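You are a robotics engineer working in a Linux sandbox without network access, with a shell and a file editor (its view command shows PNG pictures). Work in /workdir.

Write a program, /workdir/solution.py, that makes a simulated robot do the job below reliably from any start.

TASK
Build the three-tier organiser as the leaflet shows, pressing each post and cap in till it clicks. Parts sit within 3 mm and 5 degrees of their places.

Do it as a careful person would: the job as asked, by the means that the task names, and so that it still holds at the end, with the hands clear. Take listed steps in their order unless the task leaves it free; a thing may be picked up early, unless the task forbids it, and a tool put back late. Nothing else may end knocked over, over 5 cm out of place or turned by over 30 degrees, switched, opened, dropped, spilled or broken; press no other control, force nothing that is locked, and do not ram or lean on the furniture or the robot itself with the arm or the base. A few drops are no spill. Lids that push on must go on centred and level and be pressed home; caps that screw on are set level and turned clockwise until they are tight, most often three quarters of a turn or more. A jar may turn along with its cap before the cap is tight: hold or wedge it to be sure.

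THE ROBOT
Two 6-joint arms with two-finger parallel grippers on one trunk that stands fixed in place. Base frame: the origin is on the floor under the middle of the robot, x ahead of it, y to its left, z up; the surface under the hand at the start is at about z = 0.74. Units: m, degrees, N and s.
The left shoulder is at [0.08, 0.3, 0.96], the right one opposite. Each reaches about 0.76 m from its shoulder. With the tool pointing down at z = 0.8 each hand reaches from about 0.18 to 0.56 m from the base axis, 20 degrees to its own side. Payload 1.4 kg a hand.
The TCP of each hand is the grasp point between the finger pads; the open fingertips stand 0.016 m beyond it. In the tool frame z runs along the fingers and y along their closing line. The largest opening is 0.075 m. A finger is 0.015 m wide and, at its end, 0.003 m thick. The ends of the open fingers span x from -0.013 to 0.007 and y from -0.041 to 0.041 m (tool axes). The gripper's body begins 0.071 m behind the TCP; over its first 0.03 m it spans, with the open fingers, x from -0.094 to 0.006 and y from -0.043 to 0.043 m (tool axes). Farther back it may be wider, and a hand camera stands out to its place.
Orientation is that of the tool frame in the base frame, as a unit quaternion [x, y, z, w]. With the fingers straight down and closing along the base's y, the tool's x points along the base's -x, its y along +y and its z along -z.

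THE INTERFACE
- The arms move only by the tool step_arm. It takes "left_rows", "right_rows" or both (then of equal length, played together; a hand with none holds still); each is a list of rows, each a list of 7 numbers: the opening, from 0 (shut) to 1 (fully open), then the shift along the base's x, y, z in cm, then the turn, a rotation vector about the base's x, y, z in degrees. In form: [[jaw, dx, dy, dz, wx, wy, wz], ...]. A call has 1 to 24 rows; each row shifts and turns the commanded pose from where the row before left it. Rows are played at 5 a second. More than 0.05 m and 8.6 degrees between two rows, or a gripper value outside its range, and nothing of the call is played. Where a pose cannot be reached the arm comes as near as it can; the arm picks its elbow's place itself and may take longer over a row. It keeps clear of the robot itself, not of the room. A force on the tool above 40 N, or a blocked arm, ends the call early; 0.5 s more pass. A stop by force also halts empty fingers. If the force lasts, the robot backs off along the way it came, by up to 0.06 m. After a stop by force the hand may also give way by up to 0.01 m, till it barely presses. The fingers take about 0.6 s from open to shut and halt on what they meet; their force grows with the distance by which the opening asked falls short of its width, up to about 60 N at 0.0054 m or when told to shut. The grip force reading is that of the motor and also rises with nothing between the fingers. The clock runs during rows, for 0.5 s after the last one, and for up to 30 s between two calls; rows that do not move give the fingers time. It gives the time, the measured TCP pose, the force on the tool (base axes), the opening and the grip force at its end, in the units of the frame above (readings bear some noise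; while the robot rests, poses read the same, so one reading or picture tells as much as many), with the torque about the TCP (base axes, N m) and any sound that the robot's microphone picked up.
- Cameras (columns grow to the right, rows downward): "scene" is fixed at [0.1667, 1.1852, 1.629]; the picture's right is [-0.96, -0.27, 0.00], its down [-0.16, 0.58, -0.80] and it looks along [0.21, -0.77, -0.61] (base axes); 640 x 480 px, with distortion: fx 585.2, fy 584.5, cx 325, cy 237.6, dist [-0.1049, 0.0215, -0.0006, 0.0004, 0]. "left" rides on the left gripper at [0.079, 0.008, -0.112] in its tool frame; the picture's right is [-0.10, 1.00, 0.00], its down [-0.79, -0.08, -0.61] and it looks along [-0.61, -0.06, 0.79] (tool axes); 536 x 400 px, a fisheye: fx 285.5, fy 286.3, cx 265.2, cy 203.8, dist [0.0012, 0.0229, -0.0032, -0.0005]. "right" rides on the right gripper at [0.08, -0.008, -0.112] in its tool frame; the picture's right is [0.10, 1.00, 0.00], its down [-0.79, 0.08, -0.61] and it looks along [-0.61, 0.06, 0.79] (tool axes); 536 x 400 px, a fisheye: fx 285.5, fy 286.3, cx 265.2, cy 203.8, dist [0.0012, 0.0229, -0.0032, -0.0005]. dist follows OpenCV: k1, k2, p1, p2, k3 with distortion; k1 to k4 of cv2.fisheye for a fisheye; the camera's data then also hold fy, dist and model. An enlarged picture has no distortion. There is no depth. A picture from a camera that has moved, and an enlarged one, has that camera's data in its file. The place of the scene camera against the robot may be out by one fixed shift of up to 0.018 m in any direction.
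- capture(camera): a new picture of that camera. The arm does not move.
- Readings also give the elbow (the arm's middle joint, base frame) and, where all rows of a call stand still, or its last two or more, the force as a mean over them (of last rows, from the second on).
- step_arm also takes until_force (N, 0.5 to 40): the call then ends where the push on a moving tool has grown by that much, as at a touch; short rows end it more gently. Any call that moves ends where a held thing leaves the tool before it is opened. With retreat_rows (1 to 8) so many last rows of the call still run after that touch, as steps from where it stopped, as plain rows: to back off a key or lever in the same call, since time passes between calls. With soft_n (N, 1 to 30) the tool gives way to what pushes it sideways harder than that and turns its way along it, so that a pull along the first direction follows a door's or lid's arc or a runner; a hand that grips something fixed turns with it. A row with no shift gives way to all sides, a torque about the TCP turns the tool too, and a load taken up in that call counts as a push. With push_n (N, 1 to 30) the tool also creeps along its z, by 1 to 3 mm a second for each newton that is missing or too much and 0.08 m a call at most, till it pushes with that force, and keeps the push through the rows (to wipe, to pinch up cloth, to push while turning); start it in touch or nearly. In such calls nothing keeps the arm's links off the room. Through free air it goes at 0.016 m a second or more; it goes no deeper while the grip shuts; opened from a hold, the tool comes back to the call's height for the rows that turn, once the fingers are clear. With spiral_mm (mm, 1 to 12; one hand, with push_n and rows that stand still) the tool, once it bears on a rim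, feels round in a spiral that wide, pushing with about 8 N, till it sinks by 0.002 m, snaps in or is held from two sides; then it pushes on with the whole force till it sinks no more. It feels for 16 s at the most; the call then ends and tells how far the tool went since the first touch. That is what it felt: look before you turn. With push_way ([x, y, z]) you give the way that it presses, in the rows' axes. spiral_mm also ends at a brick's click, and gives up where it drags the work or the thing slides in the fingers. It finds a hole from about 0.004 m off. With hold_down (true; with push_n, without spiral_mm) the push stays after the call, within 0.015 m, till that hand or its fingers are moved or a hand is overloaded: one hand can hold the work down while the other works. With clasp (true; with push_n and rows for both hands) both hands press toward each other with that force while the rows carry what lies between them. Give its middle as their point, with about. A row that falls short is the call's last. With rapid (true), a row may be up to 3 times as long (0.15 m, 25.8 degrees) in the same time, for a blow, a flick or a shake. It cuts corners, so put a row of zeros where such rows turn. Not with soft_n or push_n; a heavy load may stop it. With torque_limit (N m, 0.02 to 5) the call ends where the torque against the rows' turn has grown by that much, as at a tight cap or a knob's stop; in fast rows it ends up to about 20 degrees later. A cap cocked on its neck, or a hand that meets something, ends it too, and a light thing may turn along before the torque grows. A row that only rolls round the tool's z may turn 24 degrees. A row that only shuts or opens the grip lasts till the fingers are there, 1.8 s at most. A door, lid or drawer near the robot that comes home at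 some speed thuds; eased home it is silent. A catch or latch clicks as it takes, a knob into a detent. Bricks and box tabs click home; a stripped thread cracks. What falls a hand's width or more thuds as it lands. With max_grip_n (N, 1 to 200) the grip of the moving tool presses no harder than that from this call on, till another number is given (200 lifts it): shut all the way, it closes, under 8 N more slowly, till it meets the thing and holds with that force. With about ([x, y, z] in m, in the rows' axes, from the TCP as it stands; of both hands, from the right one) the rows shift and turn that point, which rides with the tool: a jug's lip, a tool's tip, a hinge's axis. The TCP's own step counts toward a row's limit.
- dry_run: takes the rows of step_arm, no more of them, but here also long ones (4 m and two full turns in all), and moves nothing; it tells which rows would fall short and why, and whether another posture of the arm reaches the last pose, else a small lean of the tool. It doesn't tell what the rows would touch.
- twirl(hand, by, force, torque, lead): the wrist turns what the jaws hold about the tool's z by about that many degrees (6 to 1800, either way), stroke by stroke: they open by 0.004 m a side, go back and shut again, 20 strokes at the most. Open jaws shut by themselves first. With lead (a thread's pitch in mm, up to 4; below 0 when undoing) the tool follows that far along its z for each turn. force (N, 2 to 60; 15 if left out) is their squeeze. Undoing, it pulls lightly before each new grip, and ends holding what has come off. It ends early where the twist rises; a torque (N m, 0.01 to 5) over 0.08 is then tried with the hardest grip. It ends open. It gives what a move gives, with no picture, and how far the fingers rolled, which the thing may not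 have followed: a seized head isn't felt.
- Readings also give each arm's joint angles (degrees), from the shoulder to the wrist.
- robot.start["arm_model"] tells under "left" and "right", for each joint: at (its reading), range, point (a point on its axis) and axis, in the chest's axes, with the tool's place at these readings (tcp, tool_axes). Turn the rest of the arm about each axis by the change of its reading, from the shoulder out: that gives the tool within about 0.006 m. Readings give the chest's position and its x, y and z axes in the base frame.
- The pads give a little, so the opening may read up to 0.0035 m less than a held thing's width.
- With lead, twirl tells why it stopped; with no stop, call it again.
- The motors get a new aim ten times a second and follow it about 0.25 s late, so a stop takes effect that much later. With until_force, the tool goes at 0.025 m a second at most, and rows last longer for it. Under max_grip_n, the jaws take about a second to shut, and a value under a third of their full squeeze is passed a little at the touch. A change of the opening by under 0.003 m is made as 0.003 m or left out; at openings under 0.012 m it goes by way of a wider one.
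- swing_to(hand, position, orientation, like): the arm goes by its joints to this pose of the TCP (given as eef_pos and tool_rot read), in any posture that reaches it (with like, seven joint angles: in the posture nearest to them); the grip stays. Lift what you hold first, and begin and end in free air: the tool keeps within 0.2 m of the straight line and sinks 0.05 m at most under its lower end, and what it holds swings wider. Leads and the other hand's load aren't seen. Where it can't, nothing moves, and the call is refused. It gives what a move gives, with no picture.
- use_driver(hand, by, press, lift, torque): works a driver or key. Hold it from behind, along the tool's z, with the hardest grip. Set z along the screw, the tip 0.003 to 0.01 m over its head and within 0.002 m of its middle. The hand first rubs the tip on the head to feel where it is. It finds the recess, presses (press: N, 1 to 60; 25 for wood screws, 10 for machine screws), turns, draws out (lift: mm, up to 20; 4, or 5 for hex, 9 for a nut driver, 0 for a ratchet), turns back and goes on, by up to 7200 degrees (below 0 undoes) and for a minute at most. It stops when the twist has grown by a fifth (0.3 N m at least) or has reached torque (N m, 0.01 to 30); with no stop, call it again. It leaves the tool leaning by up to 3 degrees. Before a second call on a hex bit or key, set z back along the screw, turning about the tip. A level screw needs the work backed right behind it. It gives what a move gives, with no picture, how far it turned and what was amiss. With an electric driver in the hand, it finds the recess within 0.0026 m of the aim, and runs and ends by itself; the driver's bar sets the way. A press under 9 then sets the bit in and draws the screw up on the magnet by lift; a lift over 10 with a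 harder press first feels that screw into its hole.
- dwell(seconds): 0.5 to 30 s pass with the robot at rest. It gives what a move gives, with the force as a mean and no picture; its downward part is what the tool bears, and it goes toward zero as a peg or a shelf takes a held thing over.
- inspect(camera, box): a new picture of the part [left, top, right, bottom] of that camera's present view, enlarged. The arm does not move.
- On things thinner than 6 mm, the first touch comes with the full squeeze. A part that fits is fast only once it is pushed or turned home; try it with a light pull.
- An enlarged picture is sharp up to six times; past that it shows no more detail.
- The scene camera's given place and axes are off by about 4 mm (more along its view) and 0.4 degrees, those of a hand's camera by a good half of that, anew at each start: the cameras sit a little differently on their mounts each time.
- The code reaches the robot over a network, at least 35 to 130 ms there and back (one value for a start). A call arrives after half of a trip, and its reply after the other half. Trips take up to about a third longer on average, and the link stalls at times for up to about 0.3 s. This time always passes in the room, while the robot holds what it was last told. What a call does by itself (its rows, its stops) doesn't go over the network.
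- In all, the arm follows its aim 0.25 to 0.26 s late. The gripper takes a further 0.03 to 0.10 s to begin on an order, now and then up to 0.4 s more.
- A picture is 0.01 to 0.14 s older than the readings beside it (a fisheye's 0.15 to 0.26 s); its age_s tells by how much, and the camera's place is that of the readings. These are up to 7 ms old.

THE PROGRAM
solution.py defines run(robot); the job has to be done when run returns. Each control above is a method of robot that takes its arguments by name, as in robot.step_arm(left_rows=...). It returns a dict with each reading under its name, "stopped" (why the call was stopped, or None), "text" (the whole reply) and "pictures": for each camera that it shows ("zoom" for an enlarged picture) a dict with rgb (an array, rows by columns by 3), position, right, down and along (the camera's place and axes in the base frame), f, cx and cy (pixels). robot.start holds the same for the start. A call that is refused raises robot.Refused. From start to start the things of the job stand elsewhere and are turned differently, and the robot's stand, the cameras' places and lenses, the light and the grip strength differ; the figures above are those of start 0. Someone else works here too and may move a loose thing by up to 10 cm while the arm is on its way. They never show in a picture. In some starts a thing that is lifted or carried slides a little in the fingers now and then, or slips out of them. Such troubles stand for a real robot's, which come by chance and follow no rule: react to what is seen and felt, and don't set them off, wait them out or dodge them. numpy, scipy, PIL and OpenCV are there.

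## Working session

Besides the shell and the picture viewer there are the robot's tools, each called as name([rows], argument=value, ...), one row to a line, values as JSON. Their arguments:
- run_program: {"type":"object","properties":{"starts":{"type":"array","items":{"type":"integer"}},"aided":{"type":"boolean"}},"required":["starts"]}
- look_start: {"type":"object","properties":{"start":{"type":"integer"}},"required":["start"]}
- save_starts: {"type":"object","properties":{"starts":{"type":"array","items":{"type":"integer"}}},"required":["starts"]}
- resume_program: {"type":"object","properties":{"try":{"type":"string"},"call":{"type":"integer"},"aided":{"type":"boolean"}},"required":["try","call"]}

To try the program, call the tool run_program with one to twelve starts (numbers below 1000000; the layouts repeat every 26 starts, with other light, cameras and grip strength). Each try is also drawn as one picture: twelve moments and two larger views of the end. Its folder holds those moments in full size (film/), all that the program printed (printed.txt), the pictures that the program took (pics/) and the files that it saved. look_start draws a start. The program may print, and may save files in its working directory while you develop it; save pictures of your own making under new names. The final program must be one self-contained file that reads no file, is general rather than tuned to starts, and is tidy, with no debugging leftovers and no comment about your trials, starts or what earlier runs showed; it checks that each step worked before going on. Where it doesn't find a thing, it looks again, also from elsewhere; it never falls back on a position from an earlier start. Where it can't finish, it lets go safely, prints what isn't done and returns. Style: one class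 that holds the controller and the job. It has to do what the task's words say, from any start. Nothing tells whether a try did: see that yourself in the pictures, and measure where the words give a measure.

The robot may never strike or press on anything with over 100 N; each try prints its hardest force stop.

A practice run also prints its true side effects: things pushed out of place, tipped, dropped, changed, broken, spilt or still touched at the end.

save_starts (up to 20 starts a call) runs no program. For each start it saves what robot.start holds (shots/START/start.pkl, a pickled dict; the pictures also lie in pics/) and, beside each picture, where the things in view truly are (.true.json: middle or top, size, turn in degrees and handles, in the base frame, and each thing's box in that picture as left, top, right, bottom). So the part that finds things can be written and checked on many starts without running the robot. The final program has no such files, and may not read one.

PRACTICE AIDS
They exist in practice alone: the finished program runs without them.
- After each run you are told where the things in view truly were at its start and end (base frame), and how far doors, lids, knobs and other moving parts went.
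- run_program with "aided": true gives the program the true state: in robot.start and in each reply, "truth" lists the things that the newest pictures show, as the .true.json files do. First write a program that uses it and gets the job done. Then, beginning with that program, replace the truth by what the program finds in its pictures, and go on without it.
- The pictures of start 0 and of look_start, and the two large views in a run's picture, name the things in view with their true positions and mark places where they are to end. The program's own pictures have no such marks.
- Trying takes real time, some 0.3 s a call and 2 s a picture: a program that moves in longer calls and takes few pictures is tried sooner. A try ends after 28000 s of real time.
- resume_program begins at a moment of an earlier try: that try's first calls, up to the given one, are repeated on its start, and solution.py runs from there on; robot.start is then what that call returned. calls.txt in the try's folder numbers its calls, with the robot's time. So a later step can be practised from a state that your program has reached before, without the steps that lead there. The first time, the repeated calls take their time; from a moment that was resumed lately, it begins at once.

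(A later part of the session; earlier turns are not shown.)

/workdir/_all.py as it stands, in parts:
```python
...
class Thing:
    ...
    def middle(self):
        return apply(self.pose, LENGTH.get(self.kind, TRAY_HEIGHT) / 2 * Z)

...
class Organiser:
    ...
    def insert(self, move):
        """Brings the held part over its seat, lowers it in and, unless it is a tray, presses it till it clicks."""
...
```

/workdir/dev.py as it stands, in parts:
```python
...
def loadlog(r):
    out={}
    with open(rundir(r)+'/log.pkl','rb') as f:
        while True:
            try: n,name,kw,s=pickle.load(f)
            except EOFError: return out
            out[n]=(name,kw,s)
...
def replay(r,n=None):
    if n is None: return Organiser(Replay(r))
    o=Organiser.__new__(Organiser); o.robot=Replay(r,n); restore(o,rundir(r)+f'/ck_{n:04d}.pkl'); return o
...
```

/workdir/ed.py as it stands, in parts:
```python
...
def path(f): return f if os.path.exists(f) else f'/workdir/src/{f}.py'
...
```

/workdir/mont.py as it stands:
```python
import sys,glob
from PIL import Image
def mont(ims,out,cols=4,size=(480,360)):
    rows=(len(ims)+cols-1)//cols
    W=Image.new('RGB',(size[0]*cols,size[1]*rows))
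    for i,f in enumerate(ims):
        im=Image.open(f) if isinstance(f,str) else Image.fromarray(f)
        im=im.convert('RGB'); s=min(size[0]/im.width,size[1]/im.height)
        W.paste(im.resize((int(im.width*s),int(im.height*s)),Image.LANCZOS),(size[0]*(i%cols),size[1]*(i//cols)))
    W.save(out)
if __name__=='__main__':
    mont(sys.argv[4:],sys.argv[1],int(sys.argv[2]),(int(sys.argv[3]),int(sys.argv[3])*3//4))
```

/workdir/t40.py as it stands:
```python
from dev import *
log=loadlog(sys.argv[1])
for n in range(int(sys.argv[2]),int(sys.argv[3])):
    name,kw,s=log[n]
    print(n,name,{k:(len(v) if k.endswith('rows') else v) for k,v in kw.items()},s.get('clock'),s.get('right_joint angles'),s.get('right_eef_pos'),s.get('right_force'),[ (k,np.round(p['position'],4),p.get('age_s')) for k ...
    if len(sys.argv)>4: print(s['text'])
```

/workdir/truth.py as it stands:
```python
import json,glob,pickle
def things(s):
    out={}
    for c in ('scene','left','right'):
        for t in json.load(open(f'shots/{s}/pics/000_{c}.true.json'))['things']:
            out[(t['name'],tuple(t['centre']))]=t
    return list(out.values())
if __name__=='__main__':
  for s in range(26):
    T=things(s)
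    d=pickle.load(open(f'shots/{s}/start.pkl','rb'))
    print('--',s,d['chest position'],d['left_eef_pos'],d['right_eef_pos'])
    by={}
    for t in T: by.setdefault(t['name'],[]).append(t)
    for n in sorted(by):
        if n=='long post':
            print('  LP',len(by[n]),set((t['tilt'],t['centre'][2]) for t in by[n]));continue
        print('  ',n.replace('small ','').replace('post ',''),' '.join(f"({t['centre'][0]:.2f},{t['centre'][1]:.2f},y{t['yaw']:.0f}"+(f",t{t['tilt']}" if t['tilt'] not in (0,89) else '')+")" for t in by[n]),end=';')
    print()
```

```bash
cd /workdir && cat src/k_build.py; cat t28.py; cat x/full.py; cat devtail.py
```

```text
    # ------------------------------------------------------------ building

    def record(self, kind, seat):
        """Adds a part to the model of the organiser."""
        self.built.append(Thing(kind, frame(None, seat[:3, 3])))
        self.base.shape = self.base.shape.joined(SHAPES[kind], seat[:3, 3])
        self.crown = (Shape() if kind in TRAYS else self.crown).joined(SHAPES[kind], seat[:3, 3])
        self.calibration.loosen_tray("cream", 0.001, 0.4)
        self.slack = 0.0

    def sight_base(self, hand, reach):
        return self.sight_tray(hand, self.capture(hand), self.base, reach)

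    def press(self, hand, point, clicks):
        """Presses down ever harder until the count of clicks rises."""
        anchor = self.read_joints(hand)
        inward = unit((self.base.pose[:3, 3] - apply(self.tool(hand), point)) * [1, 1, 0])
        for force in PRESSES:
            if self.clicks == clicks:
                self.lean_on(hand, anchor, force * (0.03 * inward - Z), point)
                status(self, hand, force)

    def over_seat(self, hand, seat, height):
        """The tool's pose that holds its part at a height over a seat."""
        return shifted(self.base.pose @ seat, height * Z) @ inverse(self.held[hand].pose)

    def seat_error(self, hand, seat):
        """How far the held part's peg, or each of its sockets, is from its place."""
        part = self.held[hand]
        points = SOCKETS if part.kind in TRAYS else np.zeros((1, 3))
        return apply(self.tool(hand) @ part.pose, points) - apply(self.base.pose @ seat, points)

    def aim(self, hand, seat, entry, offset):
        """Holds the part just over its seat, by what the hand's camera sees of both."""
        part = self.held[hand]
        self.approach(hand, outlooks(part.kind, self.over_seat(hand, seat, 0.0)[None], self.base.pose[:3, 3])[0])
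        self.inspect_load(hand)
        before = self.base.pose
        if not self.sight_base(hand, 0.008):
            self.doubt_base()
            self.look(hand)
            if self.base.doubtful or apart(before, self.base.pose)[0] > 0.012:
                raise Trouble("the organiser is not where it was")
        for _ in range(3):
            self.settle(hand, shifted(self.over_seat(hand, seat, entry + 0.01), offset), part.pose[:3, 3], 0.0015)
            seen = self.inspect_load(hand, 0.003)
            if part.kind in LENGTH:
                self.sight_base(hand, 0.004)
            if np.linalg.norm((self.seat_error(hand, seat) - offset)[:, :2], axis=1).max() < 0.003:
                break
        audit(self, hand, part)
        if not seen:
            raise Trouble(f"cannot make out the {NAMES[part.kind]} in the fingers")

    def lower_in(self, hand, seat, entry, offset):
        """Lowers the held part into its seat with a light push; tells whether it went in."""
        part = self.held[hand]
        point = part.pose[:3, 3]
        self.settle(hand, shifted(self.over_seat(hand, seat, entry + 0.0015), offset), point, 0.001, 0.0025)
        note("entry", self.seat_error(hand, seat).mean(0) * 1000)
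        self.nudge(hand, shifted(self.over_seat(hand, seat, entry - 0.006), offset), point, touching=True)
        self.glide(hand, self.over_seat(hand, seat, 0.0), 0.003, touching=True)
        self.lean_on(hand, self.calibration.solve(hand, self.over_seat(hand, seat, 0.0)[None])[0], -3.0 * Z, point)
        if part.kind in TRAYS:
            self.inspect_load(hand, 0.004)
        note("height", self.seat_error(hand, seat)[:, 2] * 1000, self.seat_error(hand, seat).mean(0)[:2] * 1000)
        return self.seat_error(hand, seat)[:, 2].max() < 0.0045

    def insert(self, move):
        """Brings the held part over its seat, lowers it in and, unless it is a tray, presses it till it clicks."""
        hand, part = move.hand, move.part
        planned = inverse(self.base.pose) @ move.place @ inverse(move.grasp.pose)
        seat = min(self.seats(part.kind), key=lambda s: apart(s, planned)[0])
        seat[:3, :3] = spin(Z, 180 * round(yaw_of(planned) / 180) if part.kind in TRAYS else yaw_of(planned))
        entry = PEG if part.kind in POST_LENGTH else TOP_PEG
        for offset in AIMS:
            self.aim(hand, seat, entry, offset)
            clicks, home = self.clicks, False
            with contextlib.suppress(Trouble):
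                home = self.lower_in(hand, seat, entry, offset)
                if home and part.kind in LENGTH:
                    self.press(hand, part.pose[:3, 3], clicks)
                self.ease(hand, part.pose[:3, 3])
            if self.clicks > clicks if part.kind in LENGTH else home:
                self.release(hand)
                self.record(part.kind, seat)
                self.withdraw(hand)
                return
            note("MISSED")
            self.lift(hand, 0.025)
        raise Trouble(f"the {NAMES[part.kind]} does not go into its seat")

    # ------------------------------------------------------------ the job

    def plan_site(self):
        """The next move that clears the building site or brings the cream tray there; None once it is ready."""
        if self.site is None:
            self.site = self.choose_site()
            note("site", self.site[:2, 3], yaw_of(self.site), len(self.in_the_site(self.site)))
        parts = sorted(self.in_the_site(self.site), key=lambda p: -self.spacing(p.kind, p.pose, (p,), 0.04))
        move = next(filter(None, (self.plan_by_stages(part, 9.0) or self.plan_aside(part) for part in parts)), None)
        turned = abs(wrap(yaw_of(self.base.pose) - yaw_of(self.site), 180))
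        if move is None and (apart(self.base.pose, self.site)[0] > 0.015 or turned > 6):
            move = self.plan(self.base, [self.site], False) or self.plan_by_stages(self.base)
        return move

    def plan_part(self, kind):
        """The next move towards seating a part of this kind, by way of the table if there is no good direct one."""
        move = None
        for part in self.all(kind):
            move = self.plan(part, self.targets(part), True, move.cost if move else np.inf) or move
        if move is None or move.cost > 5.0:
            direct = move
            for part in self.all(kind):
                limit = np.inf if move is None else move.cost + (move is direct)
                move = self.plan_by_stages(part, limit) or move
        for part in self.all(kind) + self.neighbours(kind):
            move = move or self.plan_aside(part)
        if move is None:
            self.slack = min(self.slack + 0.001, 0.005)
            for part in self.all(kind):
                self.forget(part)
            raise Trouble(f"there is no way to take a {NAMES[kind]}")
        return move

    def advance(self, kind):
        """Makes one move towards seating a part of this kind."""
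        if self.last_seen or kind in self.missing():
            self.search(12 if not self.all(kind) or self.base.doubtful else 5)
        if not self.all(kind) or self.base.doubtful:
            raise Trouble(f"cannot find the {NAMES['cream' if self.base.doubtful else kind]}")
        move = None if self.built else self.plan_site()
        if move is None:
            self.site = self.base.pose
            move = self.plan_rescue() or self.plan_part(kind)
        note("move", show(self, move))
        for step, pose in ((self.pick, move.pick), (self.insert if move.building else self.lay_down, move.place)):
            try:
                step(move)
            except Trouble:
                self.setbacks.append((move.hand, pose))
                raise

    def free_hands(self):
        """Lifts each hand clear and sets down what it still holds."""
        for hand in HANDS:
            part = self.held[hand]
            if part and not self.holds(hand):
                self.last_seen.append(apply(self.tool(hand), part.middle))
                self.held[hand] = None
                if part is self.base:
                    self.things.append(part)
                    part.pose, part.doubtful = self.calibration.tray(part.kind), True
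            if self.clearance(hand, self.joints(hand), self.opening[hand], self.held[hand])[0] < 0.015:
                self.withdraw(hand)
            if self.held[hand]:
                move = self.plan_release(hand)
                if move is None:
                    raise Trouble(f"there is no room to put the {NAMES[part.kind]} down")
                self.lay_down(move)

    def get_ready(self):
        self.survey()
        self.search(12)
        self.base = self.thing("cream")
        if self.base is None:
            raise Trouble("cannot find the cream tray")

    def build(self):
        if self.base is None:
            self.get_ready()
        for kind in SEAT_HEIGHT:
            attempts, troubled = 0, False
            while self.seats(kind):
                checkpoint(self, kind)
                done = len(self.built)
                try:
                    if troubled:
                        self.free_hands()
                    troubled = False
                    self.advance(kind)
                except Trouble as trouble:
                    note("TROUBLE", trouble)
                    troubled = True
                    if attempts >= PATIENCE:
                        raise
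                attempts = 0 if len(self.built) > done else attempts + 1
                if attempts > 2 * PATIENCE:
                    raise Trouble(f"no headway with the {NAMES[kind]}")

    def let_go(self, hand):
        """Lowers what a hand holds until it rests on something, and leaves it there."""
        self.move(hand, "step_arm", until_force=8, **{hand + "_rows": [[0, 0, 0, -1.5, 0, 0, 0]] * 24})
        self.relax(hand)
        self.release(hand)
        self.withdraw(hand)

    def finish(self):
        """Puts down what the hands hold and moves them out of the way."""
        for attempt in range(5):
            with contextlib.suppress(Trouble):
                for hand in HANDS:
                    if attempt > 2 and self.held[hand]:
                        self.let_go(hand)
                self.free_hands()
                for hand in HANDS:
                    self.park(hand)
                return

    def run(self):
        try:
            self.build()
        except Trouble as trouble:
            undone = [f"{len(self.seats(kind))} x {NAMES[kind]}" for kind in SEAT_HEIGHT if self.seats(kind)]
            print(f"Stopped, since {trouble}. Not fitted: {', '.join(undone)}.")
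        else:
            print("The organiser is built; all posts and caps clicked.")
        finally:
            self.finish()


def run(robot):
    Organiser(robot).run()
# replay from checkpoint(s) and draw every tray/part fit:  t28.py RUN:START CK [kinds] [max]
from dev import *
import dev
ims=[]
r,n=sys.argv[1],int(sys.argv[2]); which=sys.argv[3] if len(sys.argv)>3 else 'tray'; most=int(sys.argv[4]) if len(sys.argv)>4 else 4
o=replay(r,n); dev.note=lambda *a: print(o.robot.n,*a)
ft,fp=dev.fit_tray,dev.fit_part
def keep(view,shape,f,others):
    im=draw(view,[(shape,f.pose,(255,0,0),others)],1); cv2.putText(im,f'{o.robot.n} {f.score:.2f} {f.count:.0f}',(5,30),0,0.8,(255,255,0),2); ims.append(im)
    if len(ims)>=most: raise Ended()
def fit_tray(view,kind,start,prior,reach,others=(),shape=None):
    f=ft(view,kind,start,prior,reach,others,shape); keep(view,shape or SHAPES[kind],f,others); return f
def fit_part(view,shape,expected,prior,reach,others,tries=2):
    f=fp(view,shape,expected,prior,reach,others,tries); keep(view,shape,f,others); return f
if 'tray' in which: dev.fit_tray=fit_tray
if 'part' in which: dev.fit_part=fit_part
try: o.build()
except Ended as e: pass
mont(ims[-int(sys.argv[5]):] if len(sys.argv)>5 else ims,'pics/a.png',min(len(ims),3),(536,440))
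def run(robot):
    o,_=begin(robot); t=time.time()
    try: o.run()
    except BaseException: note(traceback.format_exc()); raise
    finally: print('real',round(o.robot.wait),round(time.time()-t),'troubles',open('notes.txt').read().count('TROUBLE'),'missed',open('notes.txt').read().count('MISSED'))


# ================= development harness (not part of the final program)
import pickle, os, time, traceback, json
np.set_printoptions(precision=2, suppress=True, linewidth=170)
KIND={'small cream tray':'cream','small green tray':'green','small blue tray':'blue','long post':'long','short post':'short','post cap':'cap','post holder':'holder'}
def note(*a):
    with open('notes.txt','a') as f: print(*a,file=f)
def strip(r):
    r=dict(r); r['pictures']={k:{a:b for a,b in p.items() if a!='rgb'} for k,p in r.get('pictures',{}).items()}; return r
class Recorder:
    def __init__(self, robot, n=0):
        self.robot, self.start, self.Refused, self.n = robot, robot.start, robot.Refused, n
        self.file=open('log.pkl','wb'); self.truth=robot.start.get('truth'); self.wait=0
        self.put('start',{},robot.start)
    def put(self,name,kw,r):
        s=strip(r)
        for k,p in r.get('pictures',{}).items(): s['pictures'][k]['png']=cv2.imencode('.png',np.ascontiguousarray(p['rgb']),[cv2.IMWRITE_PNG_COMPRESSION,1])[1]
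        pickle.dump((self.n,name,kw,s),self.file); self.file.flush()
    def __getattr__(self,name):
        def call(**kw):
            t=time.time(); r=getattr(self.robot,name)(**kw); self.n+=1; self.wait+=time.time()-t
            if r.get('truth'): self.truth=r['truth']
            self.put(name,kw,r); return r
        return call
def checkpoint(o,label):
    if not isinstance(o.robot,Recorder): return
    d={k:v for k,v in o.__dict__.items() if k!='robot'}; d['reading']=strip(d['reading'])
    d['lens']={h:lean(v) for h,v in d['lens'].items()}
    class P(pickle.Pickler):
        def reducer_override(s,obj):
            if type(obj).__name__ in ('Thing','Shape','View','Calibration','Move','Grasp','Friction'): return (dict,({'__cls':type(obj).__name__},),None,None,iter(obj.__dict__.items()))
            return NotImplemented
    with open(f'ck_{o.robot.n:04d}.pkl','wb') as f: P(f).dump(d)
    note(f'[ck {o.robot.n} t={o.reading["clock"]:.0f}]',label)
def lean(v):
    w=View.__new__(View); w.__dict__={k:x for k,x in v.__dict__.items() if k not in('rgb','tone','usable')}; return w
def revive(x,memo):
    if id(x) in memo: return memo[id(x)]
    if isinstance(x,dict):
        if '__cls' in x:
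            c=globals()[x['__cls']]; o=memo[id(x)]=c.__new__(c); o.__dict__={k:revive(v,memo) for k,v in x.items() if k!='__cls'}; return o
        return {k:revive(v,memo) for k,v in x.items()}
    if isinstance(x,(list,tuple)): return type(x)(revive(v,memo) for v in x)
    return x
def restore(o,path):
    raw=pickle.load(open(path,'rb')); o.__dict__.update(dict(slack=0.0,setbacks=[])); o.__dict__.update(revive(raw,{}))
    for v in o.lens.values(): v.usable=np.ones((v.height,v.width),np.uint8)
    for t in o.things+[t for t in o.held.values() if t]:
        [t.__dict__.setdefault(k,v) for k,v in Thing(t.kind,None).__dict__.items()]
        if t is not o.base: t.shape=SHAPES[t.kind]
    for h in HANDS:
        if o.held[h]: o.grip[h]=min(GRASPS[o.held[h].kind],key=lambda g:np.abs(g.pose-o.grip[h].pose).max()+abs(g.opening-o.grip[h].opening))
def begin(robot):
    """Organiser, restored from /workdir/resume.txt when this is a resumed try."""
    if robot.start['clock']>0:
        path=open('/workdir/resume.txt').read().strip(); o=Organiser.__new__(Organiser)
        o.robot=Recorder(robot,int(path[-8:-4])); restore(o,path); o.reading.update({k:v for k,v in robot.start.items() if k!='pictures'}); return o,True
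    return Organiser(Recorder(robot)),False
def layout_truth():
    s=int(os.getcwd().split('start')[-1].split('_')[0])%26; out={}
    for c in ('scene','left','right'):
        for t in json.load(open(f'/workdir/shots/{s}/pics/000_{c}.true.json'))['things']: out[(t['name'],tuple(t['centre']))]=t
    return list(out.values())
def compare(o,truth):
    left=list(o.things); line=[]
    for t in truth:
        k=KIND.get(t['name'])
        if not k: continue
        c=np.array(t['centre']); m=min([x for x in left if x.kind==k],key=lambda x:np.linalg.norm(x.middle[:2]-c[:2]),default=None)
        if m is None or np.linalg.norm(m.middle[:2]-c[:2])>0.03: line.append(f'MISSING {k}{c}'); continue
        left.remove(m); e=np.linalg.norm(m.middle[:2]-c[:2])*1000
        ax=spin(Z,t['yaw'])@spin(Y,t['tilt'])
        a=angle_between(ax[:,2],m.pose[:3,2]) if k in LENGTH else abs(wrap(yaw_of(m.pose)-t['yaw'],180))
        line.append(f'{k[0:2]}{e:.0f}'+(f'/ANGLE{a:.0f}' if a>5 else ''))
    print(' '.join(line),'| extra:',[(x.kind,x.attitude,x.middle[:2].round(2).tolist()) for x in left if x.kind!='holder'])
def status(o,hand,label=''):
    T,pl,ax=arm_chain(hand,o.read_joints(hand)); F=np.array(o.reading[hand+'_force']); M=np.array(o.reading[hand+'_moment'])
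    tau=(np.cross(ax[0],T[0,:3,3]-pl[0])@F)+ax[0]@M
    extra=[l for l in o.reading['text'].split('\n') if not l.startswith(('left','right','chest','clock'))]
    note(label,'p',(o.tool(hand)[:3,3]*1000).round(1),'F',F,*extra)
def remark(o):
    extra=[l for l in o.reading['text'].split('\n') if not l.startswith(('left_','right_','left joints','right joints','chest','clock','stops so far')) and l.strip() and 'heard: snap'!=l.strip()]
    if extra: note('REMARK',getattr(o.robot,'n',0),*extra)
def show(o,m):
    if not m: return 'none'
    g=m.grasp; up=inverse(g.pose)[:3,2]
    return f'{"BUILD" if m.building else "shift"} {m.part.kind} {m.hand} cost {m.cost:.1f} beta {np.degrees(np.arctan2(up[0],-up[2])):.0f} pick {o.calibration.solve(m.hand,m.pick[None])[0].round()} place {o.calibration.solve(m.hand,m.place[None])[0].round()}'
def audit(o,hand,part):
    """estimated against true place of the held part, relative to the cream tray (aided runs)"""
    T=o.robot.__dict__.get('truth')
    if not T: return
    T=T['things'] if isinstance(T,dict) else T
    est=apply(o.tool(hand)@part.pose,(LENGTH.get(part.kind,0.03)/2)*Z)-apply(o.base.pose,0.011*Z)
    c=[t for t in T if KIND.get(t['name'])=='cream']; p=[t for t in T if KIND.get(t['name'])==part.kind]
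    if not c or not p: return
    rel=[(np.array(t['centre'])-c[0]['centre'],t) for t in p]; r,t=min(rel,key=lambda x:np.linalg.norm(x[0]-est))
    note('audit true-est',((r-est)*1000).round(1),'tilt',t['tilt'])
```

```bash
cd /workdir && ls runs/029_start53 | head -5; ls runs/029_start53/film; grep -n "ck 5[5-9]\|ck 6" runs/029_start53/notes.txt | head -30; sed -n '/ck 576/,+60p' runs/029_start53/notes.txt | cut -c1-220; ls -la pics/a.png
```

```text
calls.txt
ck_0077.pkl
ck_0105.pkl
ck_0128.pkl
ck_0153.pkl
00_0s.png
01_52s.png
02_108s.png
03_162s.png
04_280s.png
05_439s.png
06_688s.png
07_894s.png
08_1107s.png
09_1293s.png
10_1597s.png
11_1890s.png
256:[ck 576 t=912] cap
260:[ck 581 t=924] cap
281:[ck 637 t=1023] cap
285:[ck 642 t=1036] cap
290:[ck 650 t=1050] cap
295:[ck 660 t=1067] cap
[ck 576 t=912] cap
move BUILD cap left cost 1.1 beta -24 pick [ -1.  15. 144.   0. 100.  25.] place [33. 13. 87. 56. 88. -2.]
relocate cap upright 0.08 0 0.08 5 [-18.89   5.61  -0.2 ]
TROUBLE the cap is not where it was
[ck 581 t=924] cap
search ['cap'] left [ 15.92  17.25  95.08  46.28 122.17 -87.58]
search ['cap'] left [ 2.73  4.31 99.99 60.22 78.32 72.89]
search ['cap'] right [-14.06  32.26  52.68  80.29  99.29 -73.49]
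search ['cap'] left [ 43.47   1.04 110.34  80.76 121.69 -80.2 ]
sight cream 0.79 213 [-0.11 -0.52 -0.75]
move BUILD cap right cost 1.2 beta -34 pick [ 12.  34. 117.  -6.  93.   0.] place [49. 29. 68. 48. 89. -6.]
relocate cap upright 0.72 0 0.72 56 [ 2.81  0.93 -1.01]
relocate cap upright 0.71 0 0.71 56 [ 0.12 -0.18 -0.3 ]
settled [1.99 0.47 0.71]
width 0.0212 50.6
load cap 0.59 39 [-0.94  0.03  0.67] [-0.18 -0.13  0.11]
load cap 0.65 42 [ 0.04 -0.02 -0.04] [-0.01  0.09  0.01]
sight cream 0.73 187 [ 0.25  1.22 -0.2 ]
load cap 0.66 43 [ 0.01  0.01 -0.05] [-0.01 -0.01  0.  ]
sight cream 0.7 190 [-0.49 -0.11 -0.01]
entry [ 0.01  0.27 12.5 ]
height [-0.34] [-0.23  0.24]
9.0 p [383.9  78.5 989.6] F [-0.7 -0.2 10. ]
13.0 p [382.9  77.5 988. ] F [-0.5 -1.  13.4]
17.0 p [382.6  77.  985.7] F [-0.4  0.7 18.1] heard: snap
[ck 637 t=1023] cap
move BUILD cap left cost 2.6 beta 42 pick [  9.  22. 134.   6.  81. -46.] place [ 18.  41.  63.  68.  47. 103.]
relocate cap propped 0.36 0 0.36 22 [ 0.83 -1.17  0.43]
TROUBLE the cap is not where it was
[ck 642 t=1036] cap
search ['cap'] left [ 4.75 17.74 91.74 75.79 86.34 45.01]
move BUILD cap left cost 2.9 beta 42 pick [  3.  27. 125.  16.  72. -31.] place [ 18.  41.  63.  68.  47. 103.]
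relocate cap propped 0.35 0 0.35 21 [-0.49 -2.88  0.93]
TROUBLE the cap is not where it was
[ck 650 t=1050] cap
search ['cap'] left [ 12.65   1.93 108.48  59.53  93.63 -83.51]
move BUILD cap left cost 3.7 beta 42 pick [-10.  28. 136.   1.  43. -69.] place [ 18.  41.  63.  68.  47. 103.]
relocate cap lying 0.45 0 0.45 28 [-2.18  1.08  0.88]
TROUBLE the cap is not where it was
[ck 660 t=1067] cap
search ['cap'] left [ 5.58 27.12 73.06 82.44 68.51 41.83]
sight cream 0.77 308 [ 0.61 -0.9   0.37]
search ['cap'] left [-24.31  36.68  78.85  73.92  61.66  57.25]
search ['cap'] right [  2.58  29.66  70.87  61.79 116.66 -89.48]
search ['cap'] left [ -3.17   1.48 111.47  75.87  56.51  97.2 ]
sight cream 0.75 84 [-0.44 -0.07 -0.47]
search ['cap'] left [ -5.04  46.88  58.72  49.2  123.13 -99.72]
search ['cap'] right [ 25.98  49.28  51.51  78.85 113.46 -77.38]
search ['cap'] left [-21.24  31.08  71.35  79.63  56.14  78.02]
search ['cap'] right [-26.86  49.57  46.93  82.1  103.55   1.55]
search ['cap'] right [-44.63  42.32  50.63  75.49  73.05  92.62]
search ['cap'] right [ -1.29  10.33 114.33  34.1   64.49  87.57]
search ['cap'] left [-28.23  30.36  69.03  81.88 110.1  -85.66]
search ['cap'] left [ -3.41  28.6   79.07  76.1  116.61 -88.51]
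TROUBLE cannot find the cap
[ck 731 t=1206] cap
search ['cap'] left [ 44.79  -7.51 119.63  41.42 124.86 -98.69]
search ['cap'] left [-4.73 23.5  90.72 68.89 61.28 94.03]
search ['cap'] left [  1.86   5.32 103.09  48.85 112.42 -60.89]
search ['cap'] right [-31.45  26.33  70.91  81.91  57.43  90.94]
sight cream 0.7 75 [-0.47 -1.76 -0.29]
-rw-r--r-- 1 agent agent 1157545 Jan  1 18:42 pics/a.png
```

```bash
cd /workdir && sed -n '/ck 29[0-9]/,/ck 4/p' runs/029_start67/notes.txt | cut -c1-220 | head -60; python3 t40.py 29:67 316 332 | cut -c1-250; cat t13.py
```

```text
316 step_arm {'left_rows': 3} 509.6 [-45.3, 0.4, 0.0, 99.6, 78.1, 89.7, -60.4] [0.2159, -0.5111, 0.9991] [0.1, 0.4, -0.7] []
317 step_arm {'left_rows': 2} 510.5 [-45.4, 0.4, 0.0, 99.6, 78.1, 89.7, -60.4] [0.2158, -0.5111, 0.9991] [-0.3, 0.9, 0.6] []
318 step_arm {'left_rows': 7} 512.5 [-45.3, 0.4, 0.0, 99.6, 78.1, 89.7, -60.4] [0.2159, -0.5111, 0.9991] [0.0, 1.8, -1.0] []
319 swing_to {'hand': 'left', 'position': [0.4003, 0.013, 0.9399], 'orientation': [-0.031, 0.974, -0.004, 0.223], 'like': [42.9, 27.8, 0.0, 79.4, 53.5, 107.5, 43.6]} 513.3 [-45.4, 0.4, 0.0, 99.6, 78.1, 89.7, -60.4] [0.2158, -0.5111, 0.9991] [-0.8, 0.
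320 step_arm {'left_rows': 24} 520.0 [-45.3, 0.4, 0.0, 99.6, 78.1, 89.7, -60.4] [0.2159, -0.511, 0.9991] [-0.7, 0.5, -0.6] []
321 step_arm {'left_rows': 2} 521.0 [-45.4, 0.4, 0.0, 99.6, 78.1, 89.7, -60.4] [0.2158, -0.5111, 0.9991] [-0.5, -0.2, -0.2] []
322 step_arm {'right_rows': 3} 522.1 [-45.4, 0.5, 0.0, 99.6, 78.1, 89.7, -60.4] [0.2158, -0.5111, 0.999] [-0.7, 0.8, -1.2] []
323 step_arm {'right_rows': 24} 527.6 [17.4, 59.2, 0.0, 60.3, 79.7, 88.8, 7.0] [0.4101, -0.181, 0.8143] [-3.1, -1.0, 0.8] []
324 step_arm {'right_rows': 2} 528.6 [18.4, 59.9, 0.0, 60.0, 79.7, 88.8, 7.9] [0.4073, -0.1744, 0.8104] [-4.2, -2.5, 1.0] []
325 inspect {'camera': 'right', 'box': [212, 83, 310, 262]} None None None None [('zoom', array([ 0.37, -0.19,  0.94]), 0.204)]
326 step_arm {'right_rows': 2} 530.0 [18.4, 58.8, 0.0, 60.0, 80.5, 88.8, 7.9] [0.407, -0.1749, 0.819] [7.5, 3.3, -1.1] []
327 step_arm {'right_rows': 7} 532.0 [18.3, 55.9, 0.0, 55.5, 87.0, 88.9, 7.9] [0.4099, -0.1748, 0.8601] [2.0, 0.4, 0.2] []
328 swing_to {'hand': 'right', 'position': [0.4099, -0.1748, 0.8601], 'orientation': [-0.088, 0.983, -0.027, -0.158], 'like': [18.3, 55.9, 0.0, 55.5, 87.0, 88.9, 7.9]} 532.8 [18.2, 55.9, 0.0, 55.7, 86.9, 88.9, 7.9] [0.4094, -0.1751, 0.8596] [0.1, -0.
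329 step_arm {'right_rows': 3} 534.5 [18.2, 55.9, 0.0, 55.6, 86.9, 88.9, 7.9] [0.4096, -0.175, 0.8596] [-3.1, -0.1, -1.0] []
330 step_arm {'right_rows': 20} 539.1 [-13.8, 1.7, 0.0, 93.0, 83.4, 78.3, 45.1] [0.3218, -0.2981, 1.0326] [3.2, -0.8, 2.1] []
331 capture {'camera': 'right'} None None None None [('right', array([ 0.27, -0.26,  1.15]), 0.216)]
from dev import *
r=sys.argv[1]; log=loadlog(r); ims=[]
for n in map(int,sys.argv[2:]):
    p=list(decoded(log[n][2])['pictures'].values())[0]; im=np.ascontiguousarray(p['rgb']); cv2.putText(im,f'{n}',(5,30),0,0.8,(255,255,0),2); ims.append(im)
mont(ims,'pics/a.png',min(len(ims),4),(440,440))
```

View /workdir/pics/a.png

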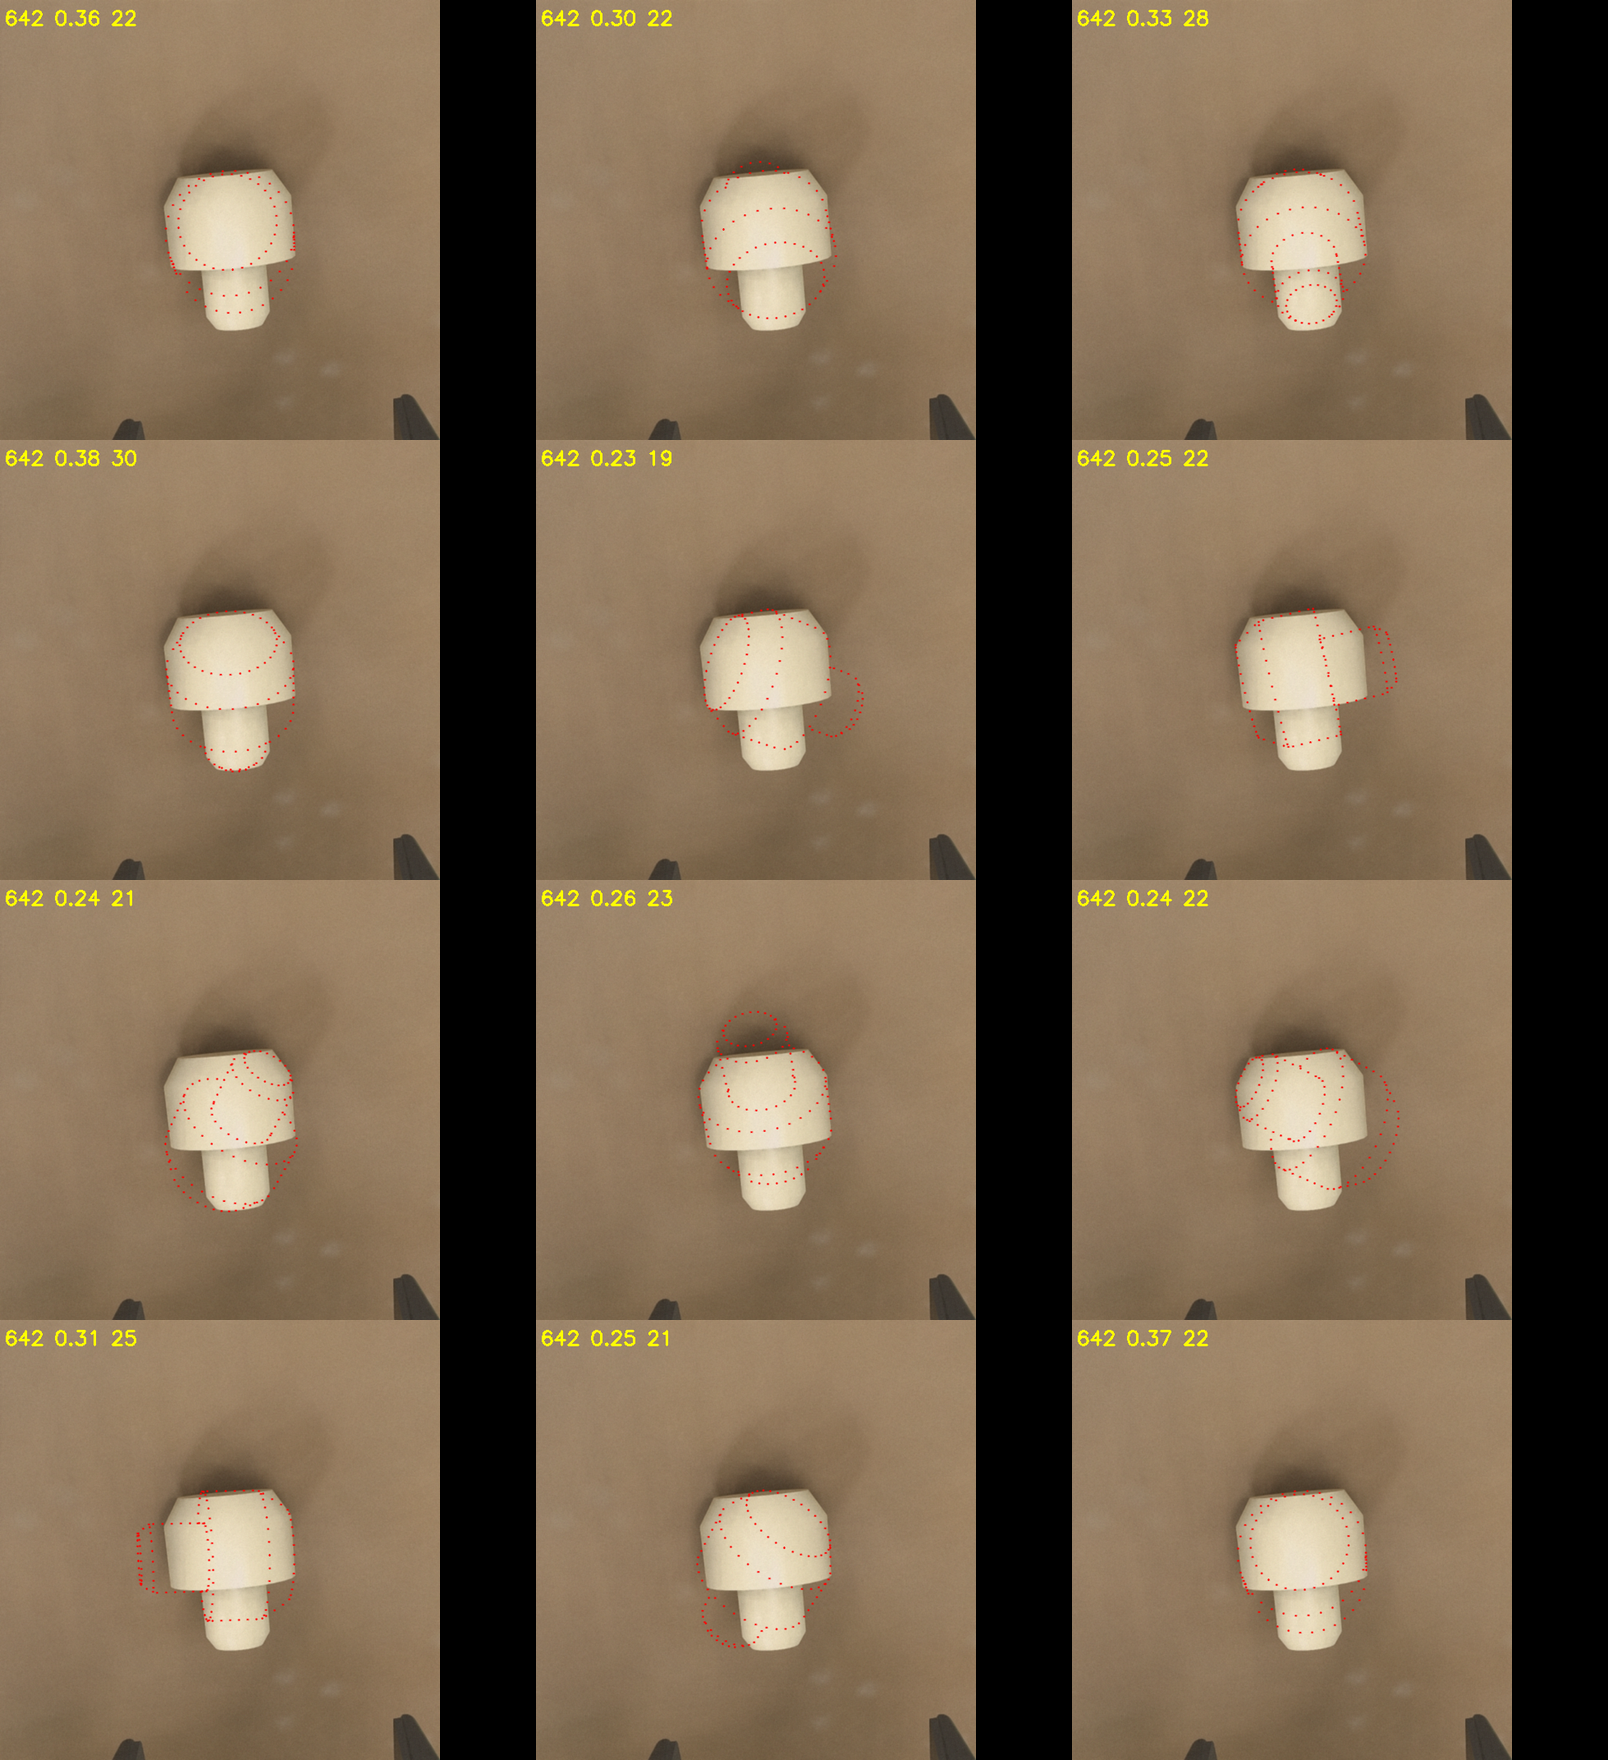

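```bash
cd /workdir && grep -n "" runs/029_start67/notes.txt | sed -n '/ck 2[89][0-9]/,/ck 38/p' | cut -c1-220 | head -70; ls runs/029_start67/film; sed -n 315,335p runs/029_start67/calls.txt | cut -c1-200
```

```text
135:[ck 288 t=472] green
136:move BUILD green left cost 0.8 beta -24 pick [ -8.  64.  56.  46.  73. -48.] place [ 44.  31.  87.  46. 108.  45.]
137:sight green 0.72 434 [ 1.23  0.58 -1.13]
138:sight green 0.73 436 [ 0.73 -0.14  0.27]
139:settled [ 0.53 -0.04 -0.35]
140:width 0.0023 53.6
141:load green 0.64 387 [ 0.62 -0.11 -1.45] [ 0.11 -0.03  0.25]
142:load green 0.6 363 [-0.   -0.02  0.04] [ 0.13 -0.05  0.04]
143:sight cream 0.65 249 [ 4.05  0.51 -1.54]
144:load green 0.6 363 [-0.08  0.17 -0.22] [-0.06 -0.    0.04]
145:entry [-0.32 -0.99 12.28]
146:load green 0.62 368 [ 0.02  0.11 -0.14] [ 0.27 -0.03 -0.01]
147:height [-0.94 -0.04  0.23 -0.66] [-1.63  1.04]
148:[ck 319 t=513] short
149:move BUILD short right cost 3.8 beta -68 pick [18. 65. 62. 72. 89.  8.] place [ 26.  11. 136. -37.  89.   1.]
150:relocate short lying 0.04 0 0.04 5 [11.79 -7.27  0.06]
151:TROUBLE the short post is not where it was
152:[ck 325 t=529] short
153:REMARK 326 heard: thud
154:search ['short'] right [-13.71   2.1   92.56  83.87  78.14  45.15]
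155:sight cream 0.76 244 [ 2.23  0.29 -0.17]
156:gone short [ 0.28 -0.2   0.75]
157:search ['short'] right [ 17.46  26.67  64.43  79.24  91.27 -72.35]
158:sight cream 0.65 186 [0.82 1.03 0.79]
159:search ['short'] left [ 26.74  15.33  85.5   73.63 119.23 -86.36]
160:sight blue 0.21 153 [-6.72  1.49  2.94]
161:search ['short'] left [-15.84  29.68  67.34  81.53 115.51 -96.5 ]
162:search ['short'] right [-29.36  19.44  99.01  72.67  61.4   74.12]
163:sight blue 0.76 526 [-3.29  1.15 -0.22]
164:move shift short right cost 6.0 beta 105 pick [ 4. 48. 93. 35. 75. 99.] place [-23.  64.  61.  58.  76.  75.]
165:relocate short lying 0.79 0 0.79 145 [ 0.42 -3.52 -0.81]
166:relocate short lying 0.8 0 0.8 145 [ 0.07 -0.28  0.06]
167:settled [-0.03  0.04 -0.08]
168:width 0.0179 53.0
169:load short 0.64 74 [ 0.31 -0.02 -0.63] [-0.09 -0.    0.37]
170:load short 0.71 83 [ 0.05  0.05 -0.11] [ 0.01 -0.09 -0.11]
171:relocate short lying 0.8 0 0.8 146 [ 6.29  1.07 -1.73]
172:[ck 381 t=647] short
00_0s.png
01_77s.png
02_147s.png
03_309s.png
04_482s.png
05_874s.png
06_1080s.png
07_1483s.png
08_1829s.png
09_2495s.png
10_2917s.png
11_3354s.png
315 508.2 s step_arm
316 509.6 s step_arm
317 510.5 s step_arm
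318 512.5 s step_arm
319 513.3 s swing_to
320 520.0 s step_arm
321 521.0 s step_arm
322 522.1 s step_arm
323 527.6 s step_arm
324 528.6 s step_arm
325 528.6 s inspect
326 530.0 s step_arm
327 532.0 s step_arm
328 532.8 s swing_to
329 534.5 s step_arm
330 539.1 s step_arm
331 539.2 s capture
332 540.1 s inspect
333 542.1 s step_arm
334 547.5 s step_arm
335 549.9 s step_arm
```

```bash
cd /workdir && python3 - <<'E'
from dev import *
log=loadlog('29:67')
for n in range(255,335):
    if n in log and log[n][0] in ('capture','inspect'): print(n,log[n][0],log[n][1])
o=replay('29:67',319)
for t in o.things: print(t.kind,t.attitude,t.middle.round(3),round(t.heading))
E
python3 t13.py 29:67 325 331 332 335 2>&1 | tail -1; cp pics/a.png pics/b.png; python3 top.py 29:67; tail -30 runs/029_start67/printed.txt
```

```text
258 inspect {'camera': 'left', 'box': [209, 135, 317, 259]}
261 inspect {'camera': 'left', 'box': [227, 145, 311, 246]}
268 inspect {'camera': 'left', 'box': [208, 113, 314, 248]}
271 inspect {'camera': 'left', 'box': [207, 112, 315, 248]}
272 capture {'camera': 'left'}
275 inspect {'camera': 'left', 'box': [215, 120, 307, 241]}
276 capture {'camera': 'left'}
292 capture {'camera': 'left'}
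294 capture {'camera': 'left'}
301 inspect {'camera': 'left', 'box': [0, 0, 330, 303]}
304 inspect {'camera': 'left', 'box': [0, 0, 330, 304]}
305 capture {'camera': 'left'}
308 inspect {'camera': 'left', 'box': [0, 0, 318, 292]}
313 inspect {'camera': 'left', 'box': [0, 0, 322, 296]}
325 inspect {'camera': 'right', 'box': [212, 83, 310, 262]}
331 capture {'camera': 'right'}
332 inspect {'camera': 'right', 'box': [207, 18, 323, 88]}
blue upright [ 0.6  -0.47  0.76] 62
short lying [ 0.49 -0.21  0.75] 86
short lying [ 0.43 -0.6   0.75] -76
short lying [ 0.41 -0.18  0.75] 11
holder upright [ 0.37 -0.43  0.75] 89
holder upright [0.36 0.18 0.75] 94
short lying [ 0.28 -0.2   0.75] 76
cap upright [ 0.3  -0.35  0.75] -1
cap upright [ 0.36 -0.62  0.75] -1
cap upright [ 0.49 -0.32  0.75] -2
cap upright [ 0.47 -0.4   0.75] -10
cream upright [ 0.39 -0.04  0.76] -180
IndexError: list index out of range
Stopped, since cannot find the short post. Not fitted: 1 x short post, 1 x blue tray, 4 x cap.
real 3156 4302 troubles 16 missed 0
```

```bash
cd /workdir && python3 t13.py 29:67 325 331 332 && python3 - <<'E'
import cv2,numpy as np
a=cv2.imread('pics/a.png'); f=[cv2.imread(f'runs/029_start67/film/{n}.png') for n in ('04_482s','05_874s')]
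print(a.shape,f[0].shape)
w=max(a.shape[1],2*f[0].shape[1]); out=np.zeros((a.shape[0]+f[0].shape[0],w,3),np.uint8); out[:a.shape[0],:a.shape[1]]=a; out[a.shape[0]:,:2*f[0].shape[1]]=np.hstack(f); cv2.imwrite('pics/b.png',out)
E
python3 - <<'E'
import sys; sys.path.insert(0,'/workdir')
from truth import things
for t in things(15): print(t['name'],t['centre'],t['yaw'],t.get('tilt'))
E
```

```text
(440, 1320, 3) (400, 640, 3)
small cream tray [0.637, -0.141, 0.759] -53.0 0
small green tray [0.557, 0.322, 0.755] -44.0 0
small blue tray [0.613, -0.472, 0.755] -118.0 0
long post [0.366, 0.211, 0.8] -85.0 0
long post [0.37, 0.163, 0.8] -85.0 0
long post [0.374, 0.115, 0.8] -85.0 0
long post [0.378, 0.067, 0.8] -85.0 0
short post [0.493, -0.208, 0.75] -93.0 89
short post [0.439, -0.6, 0.75] 104.0 89
short post [0.288, -0.202, 0.75] -104.0 89
short post [0.415, -0.181, 0.75] -169.0 89
post cap [0.461, 0.001, 0.753] -90.0 0
post cap [0.411, -0.11, 0.753] -23.0 0
post cap [0.369, -0.623, 0.753] -129.0 0
post cap [0.304, -0.35, 0.753] -48.0 0
post holder [0.368, 0.187, 0.75] -85.0 0
```

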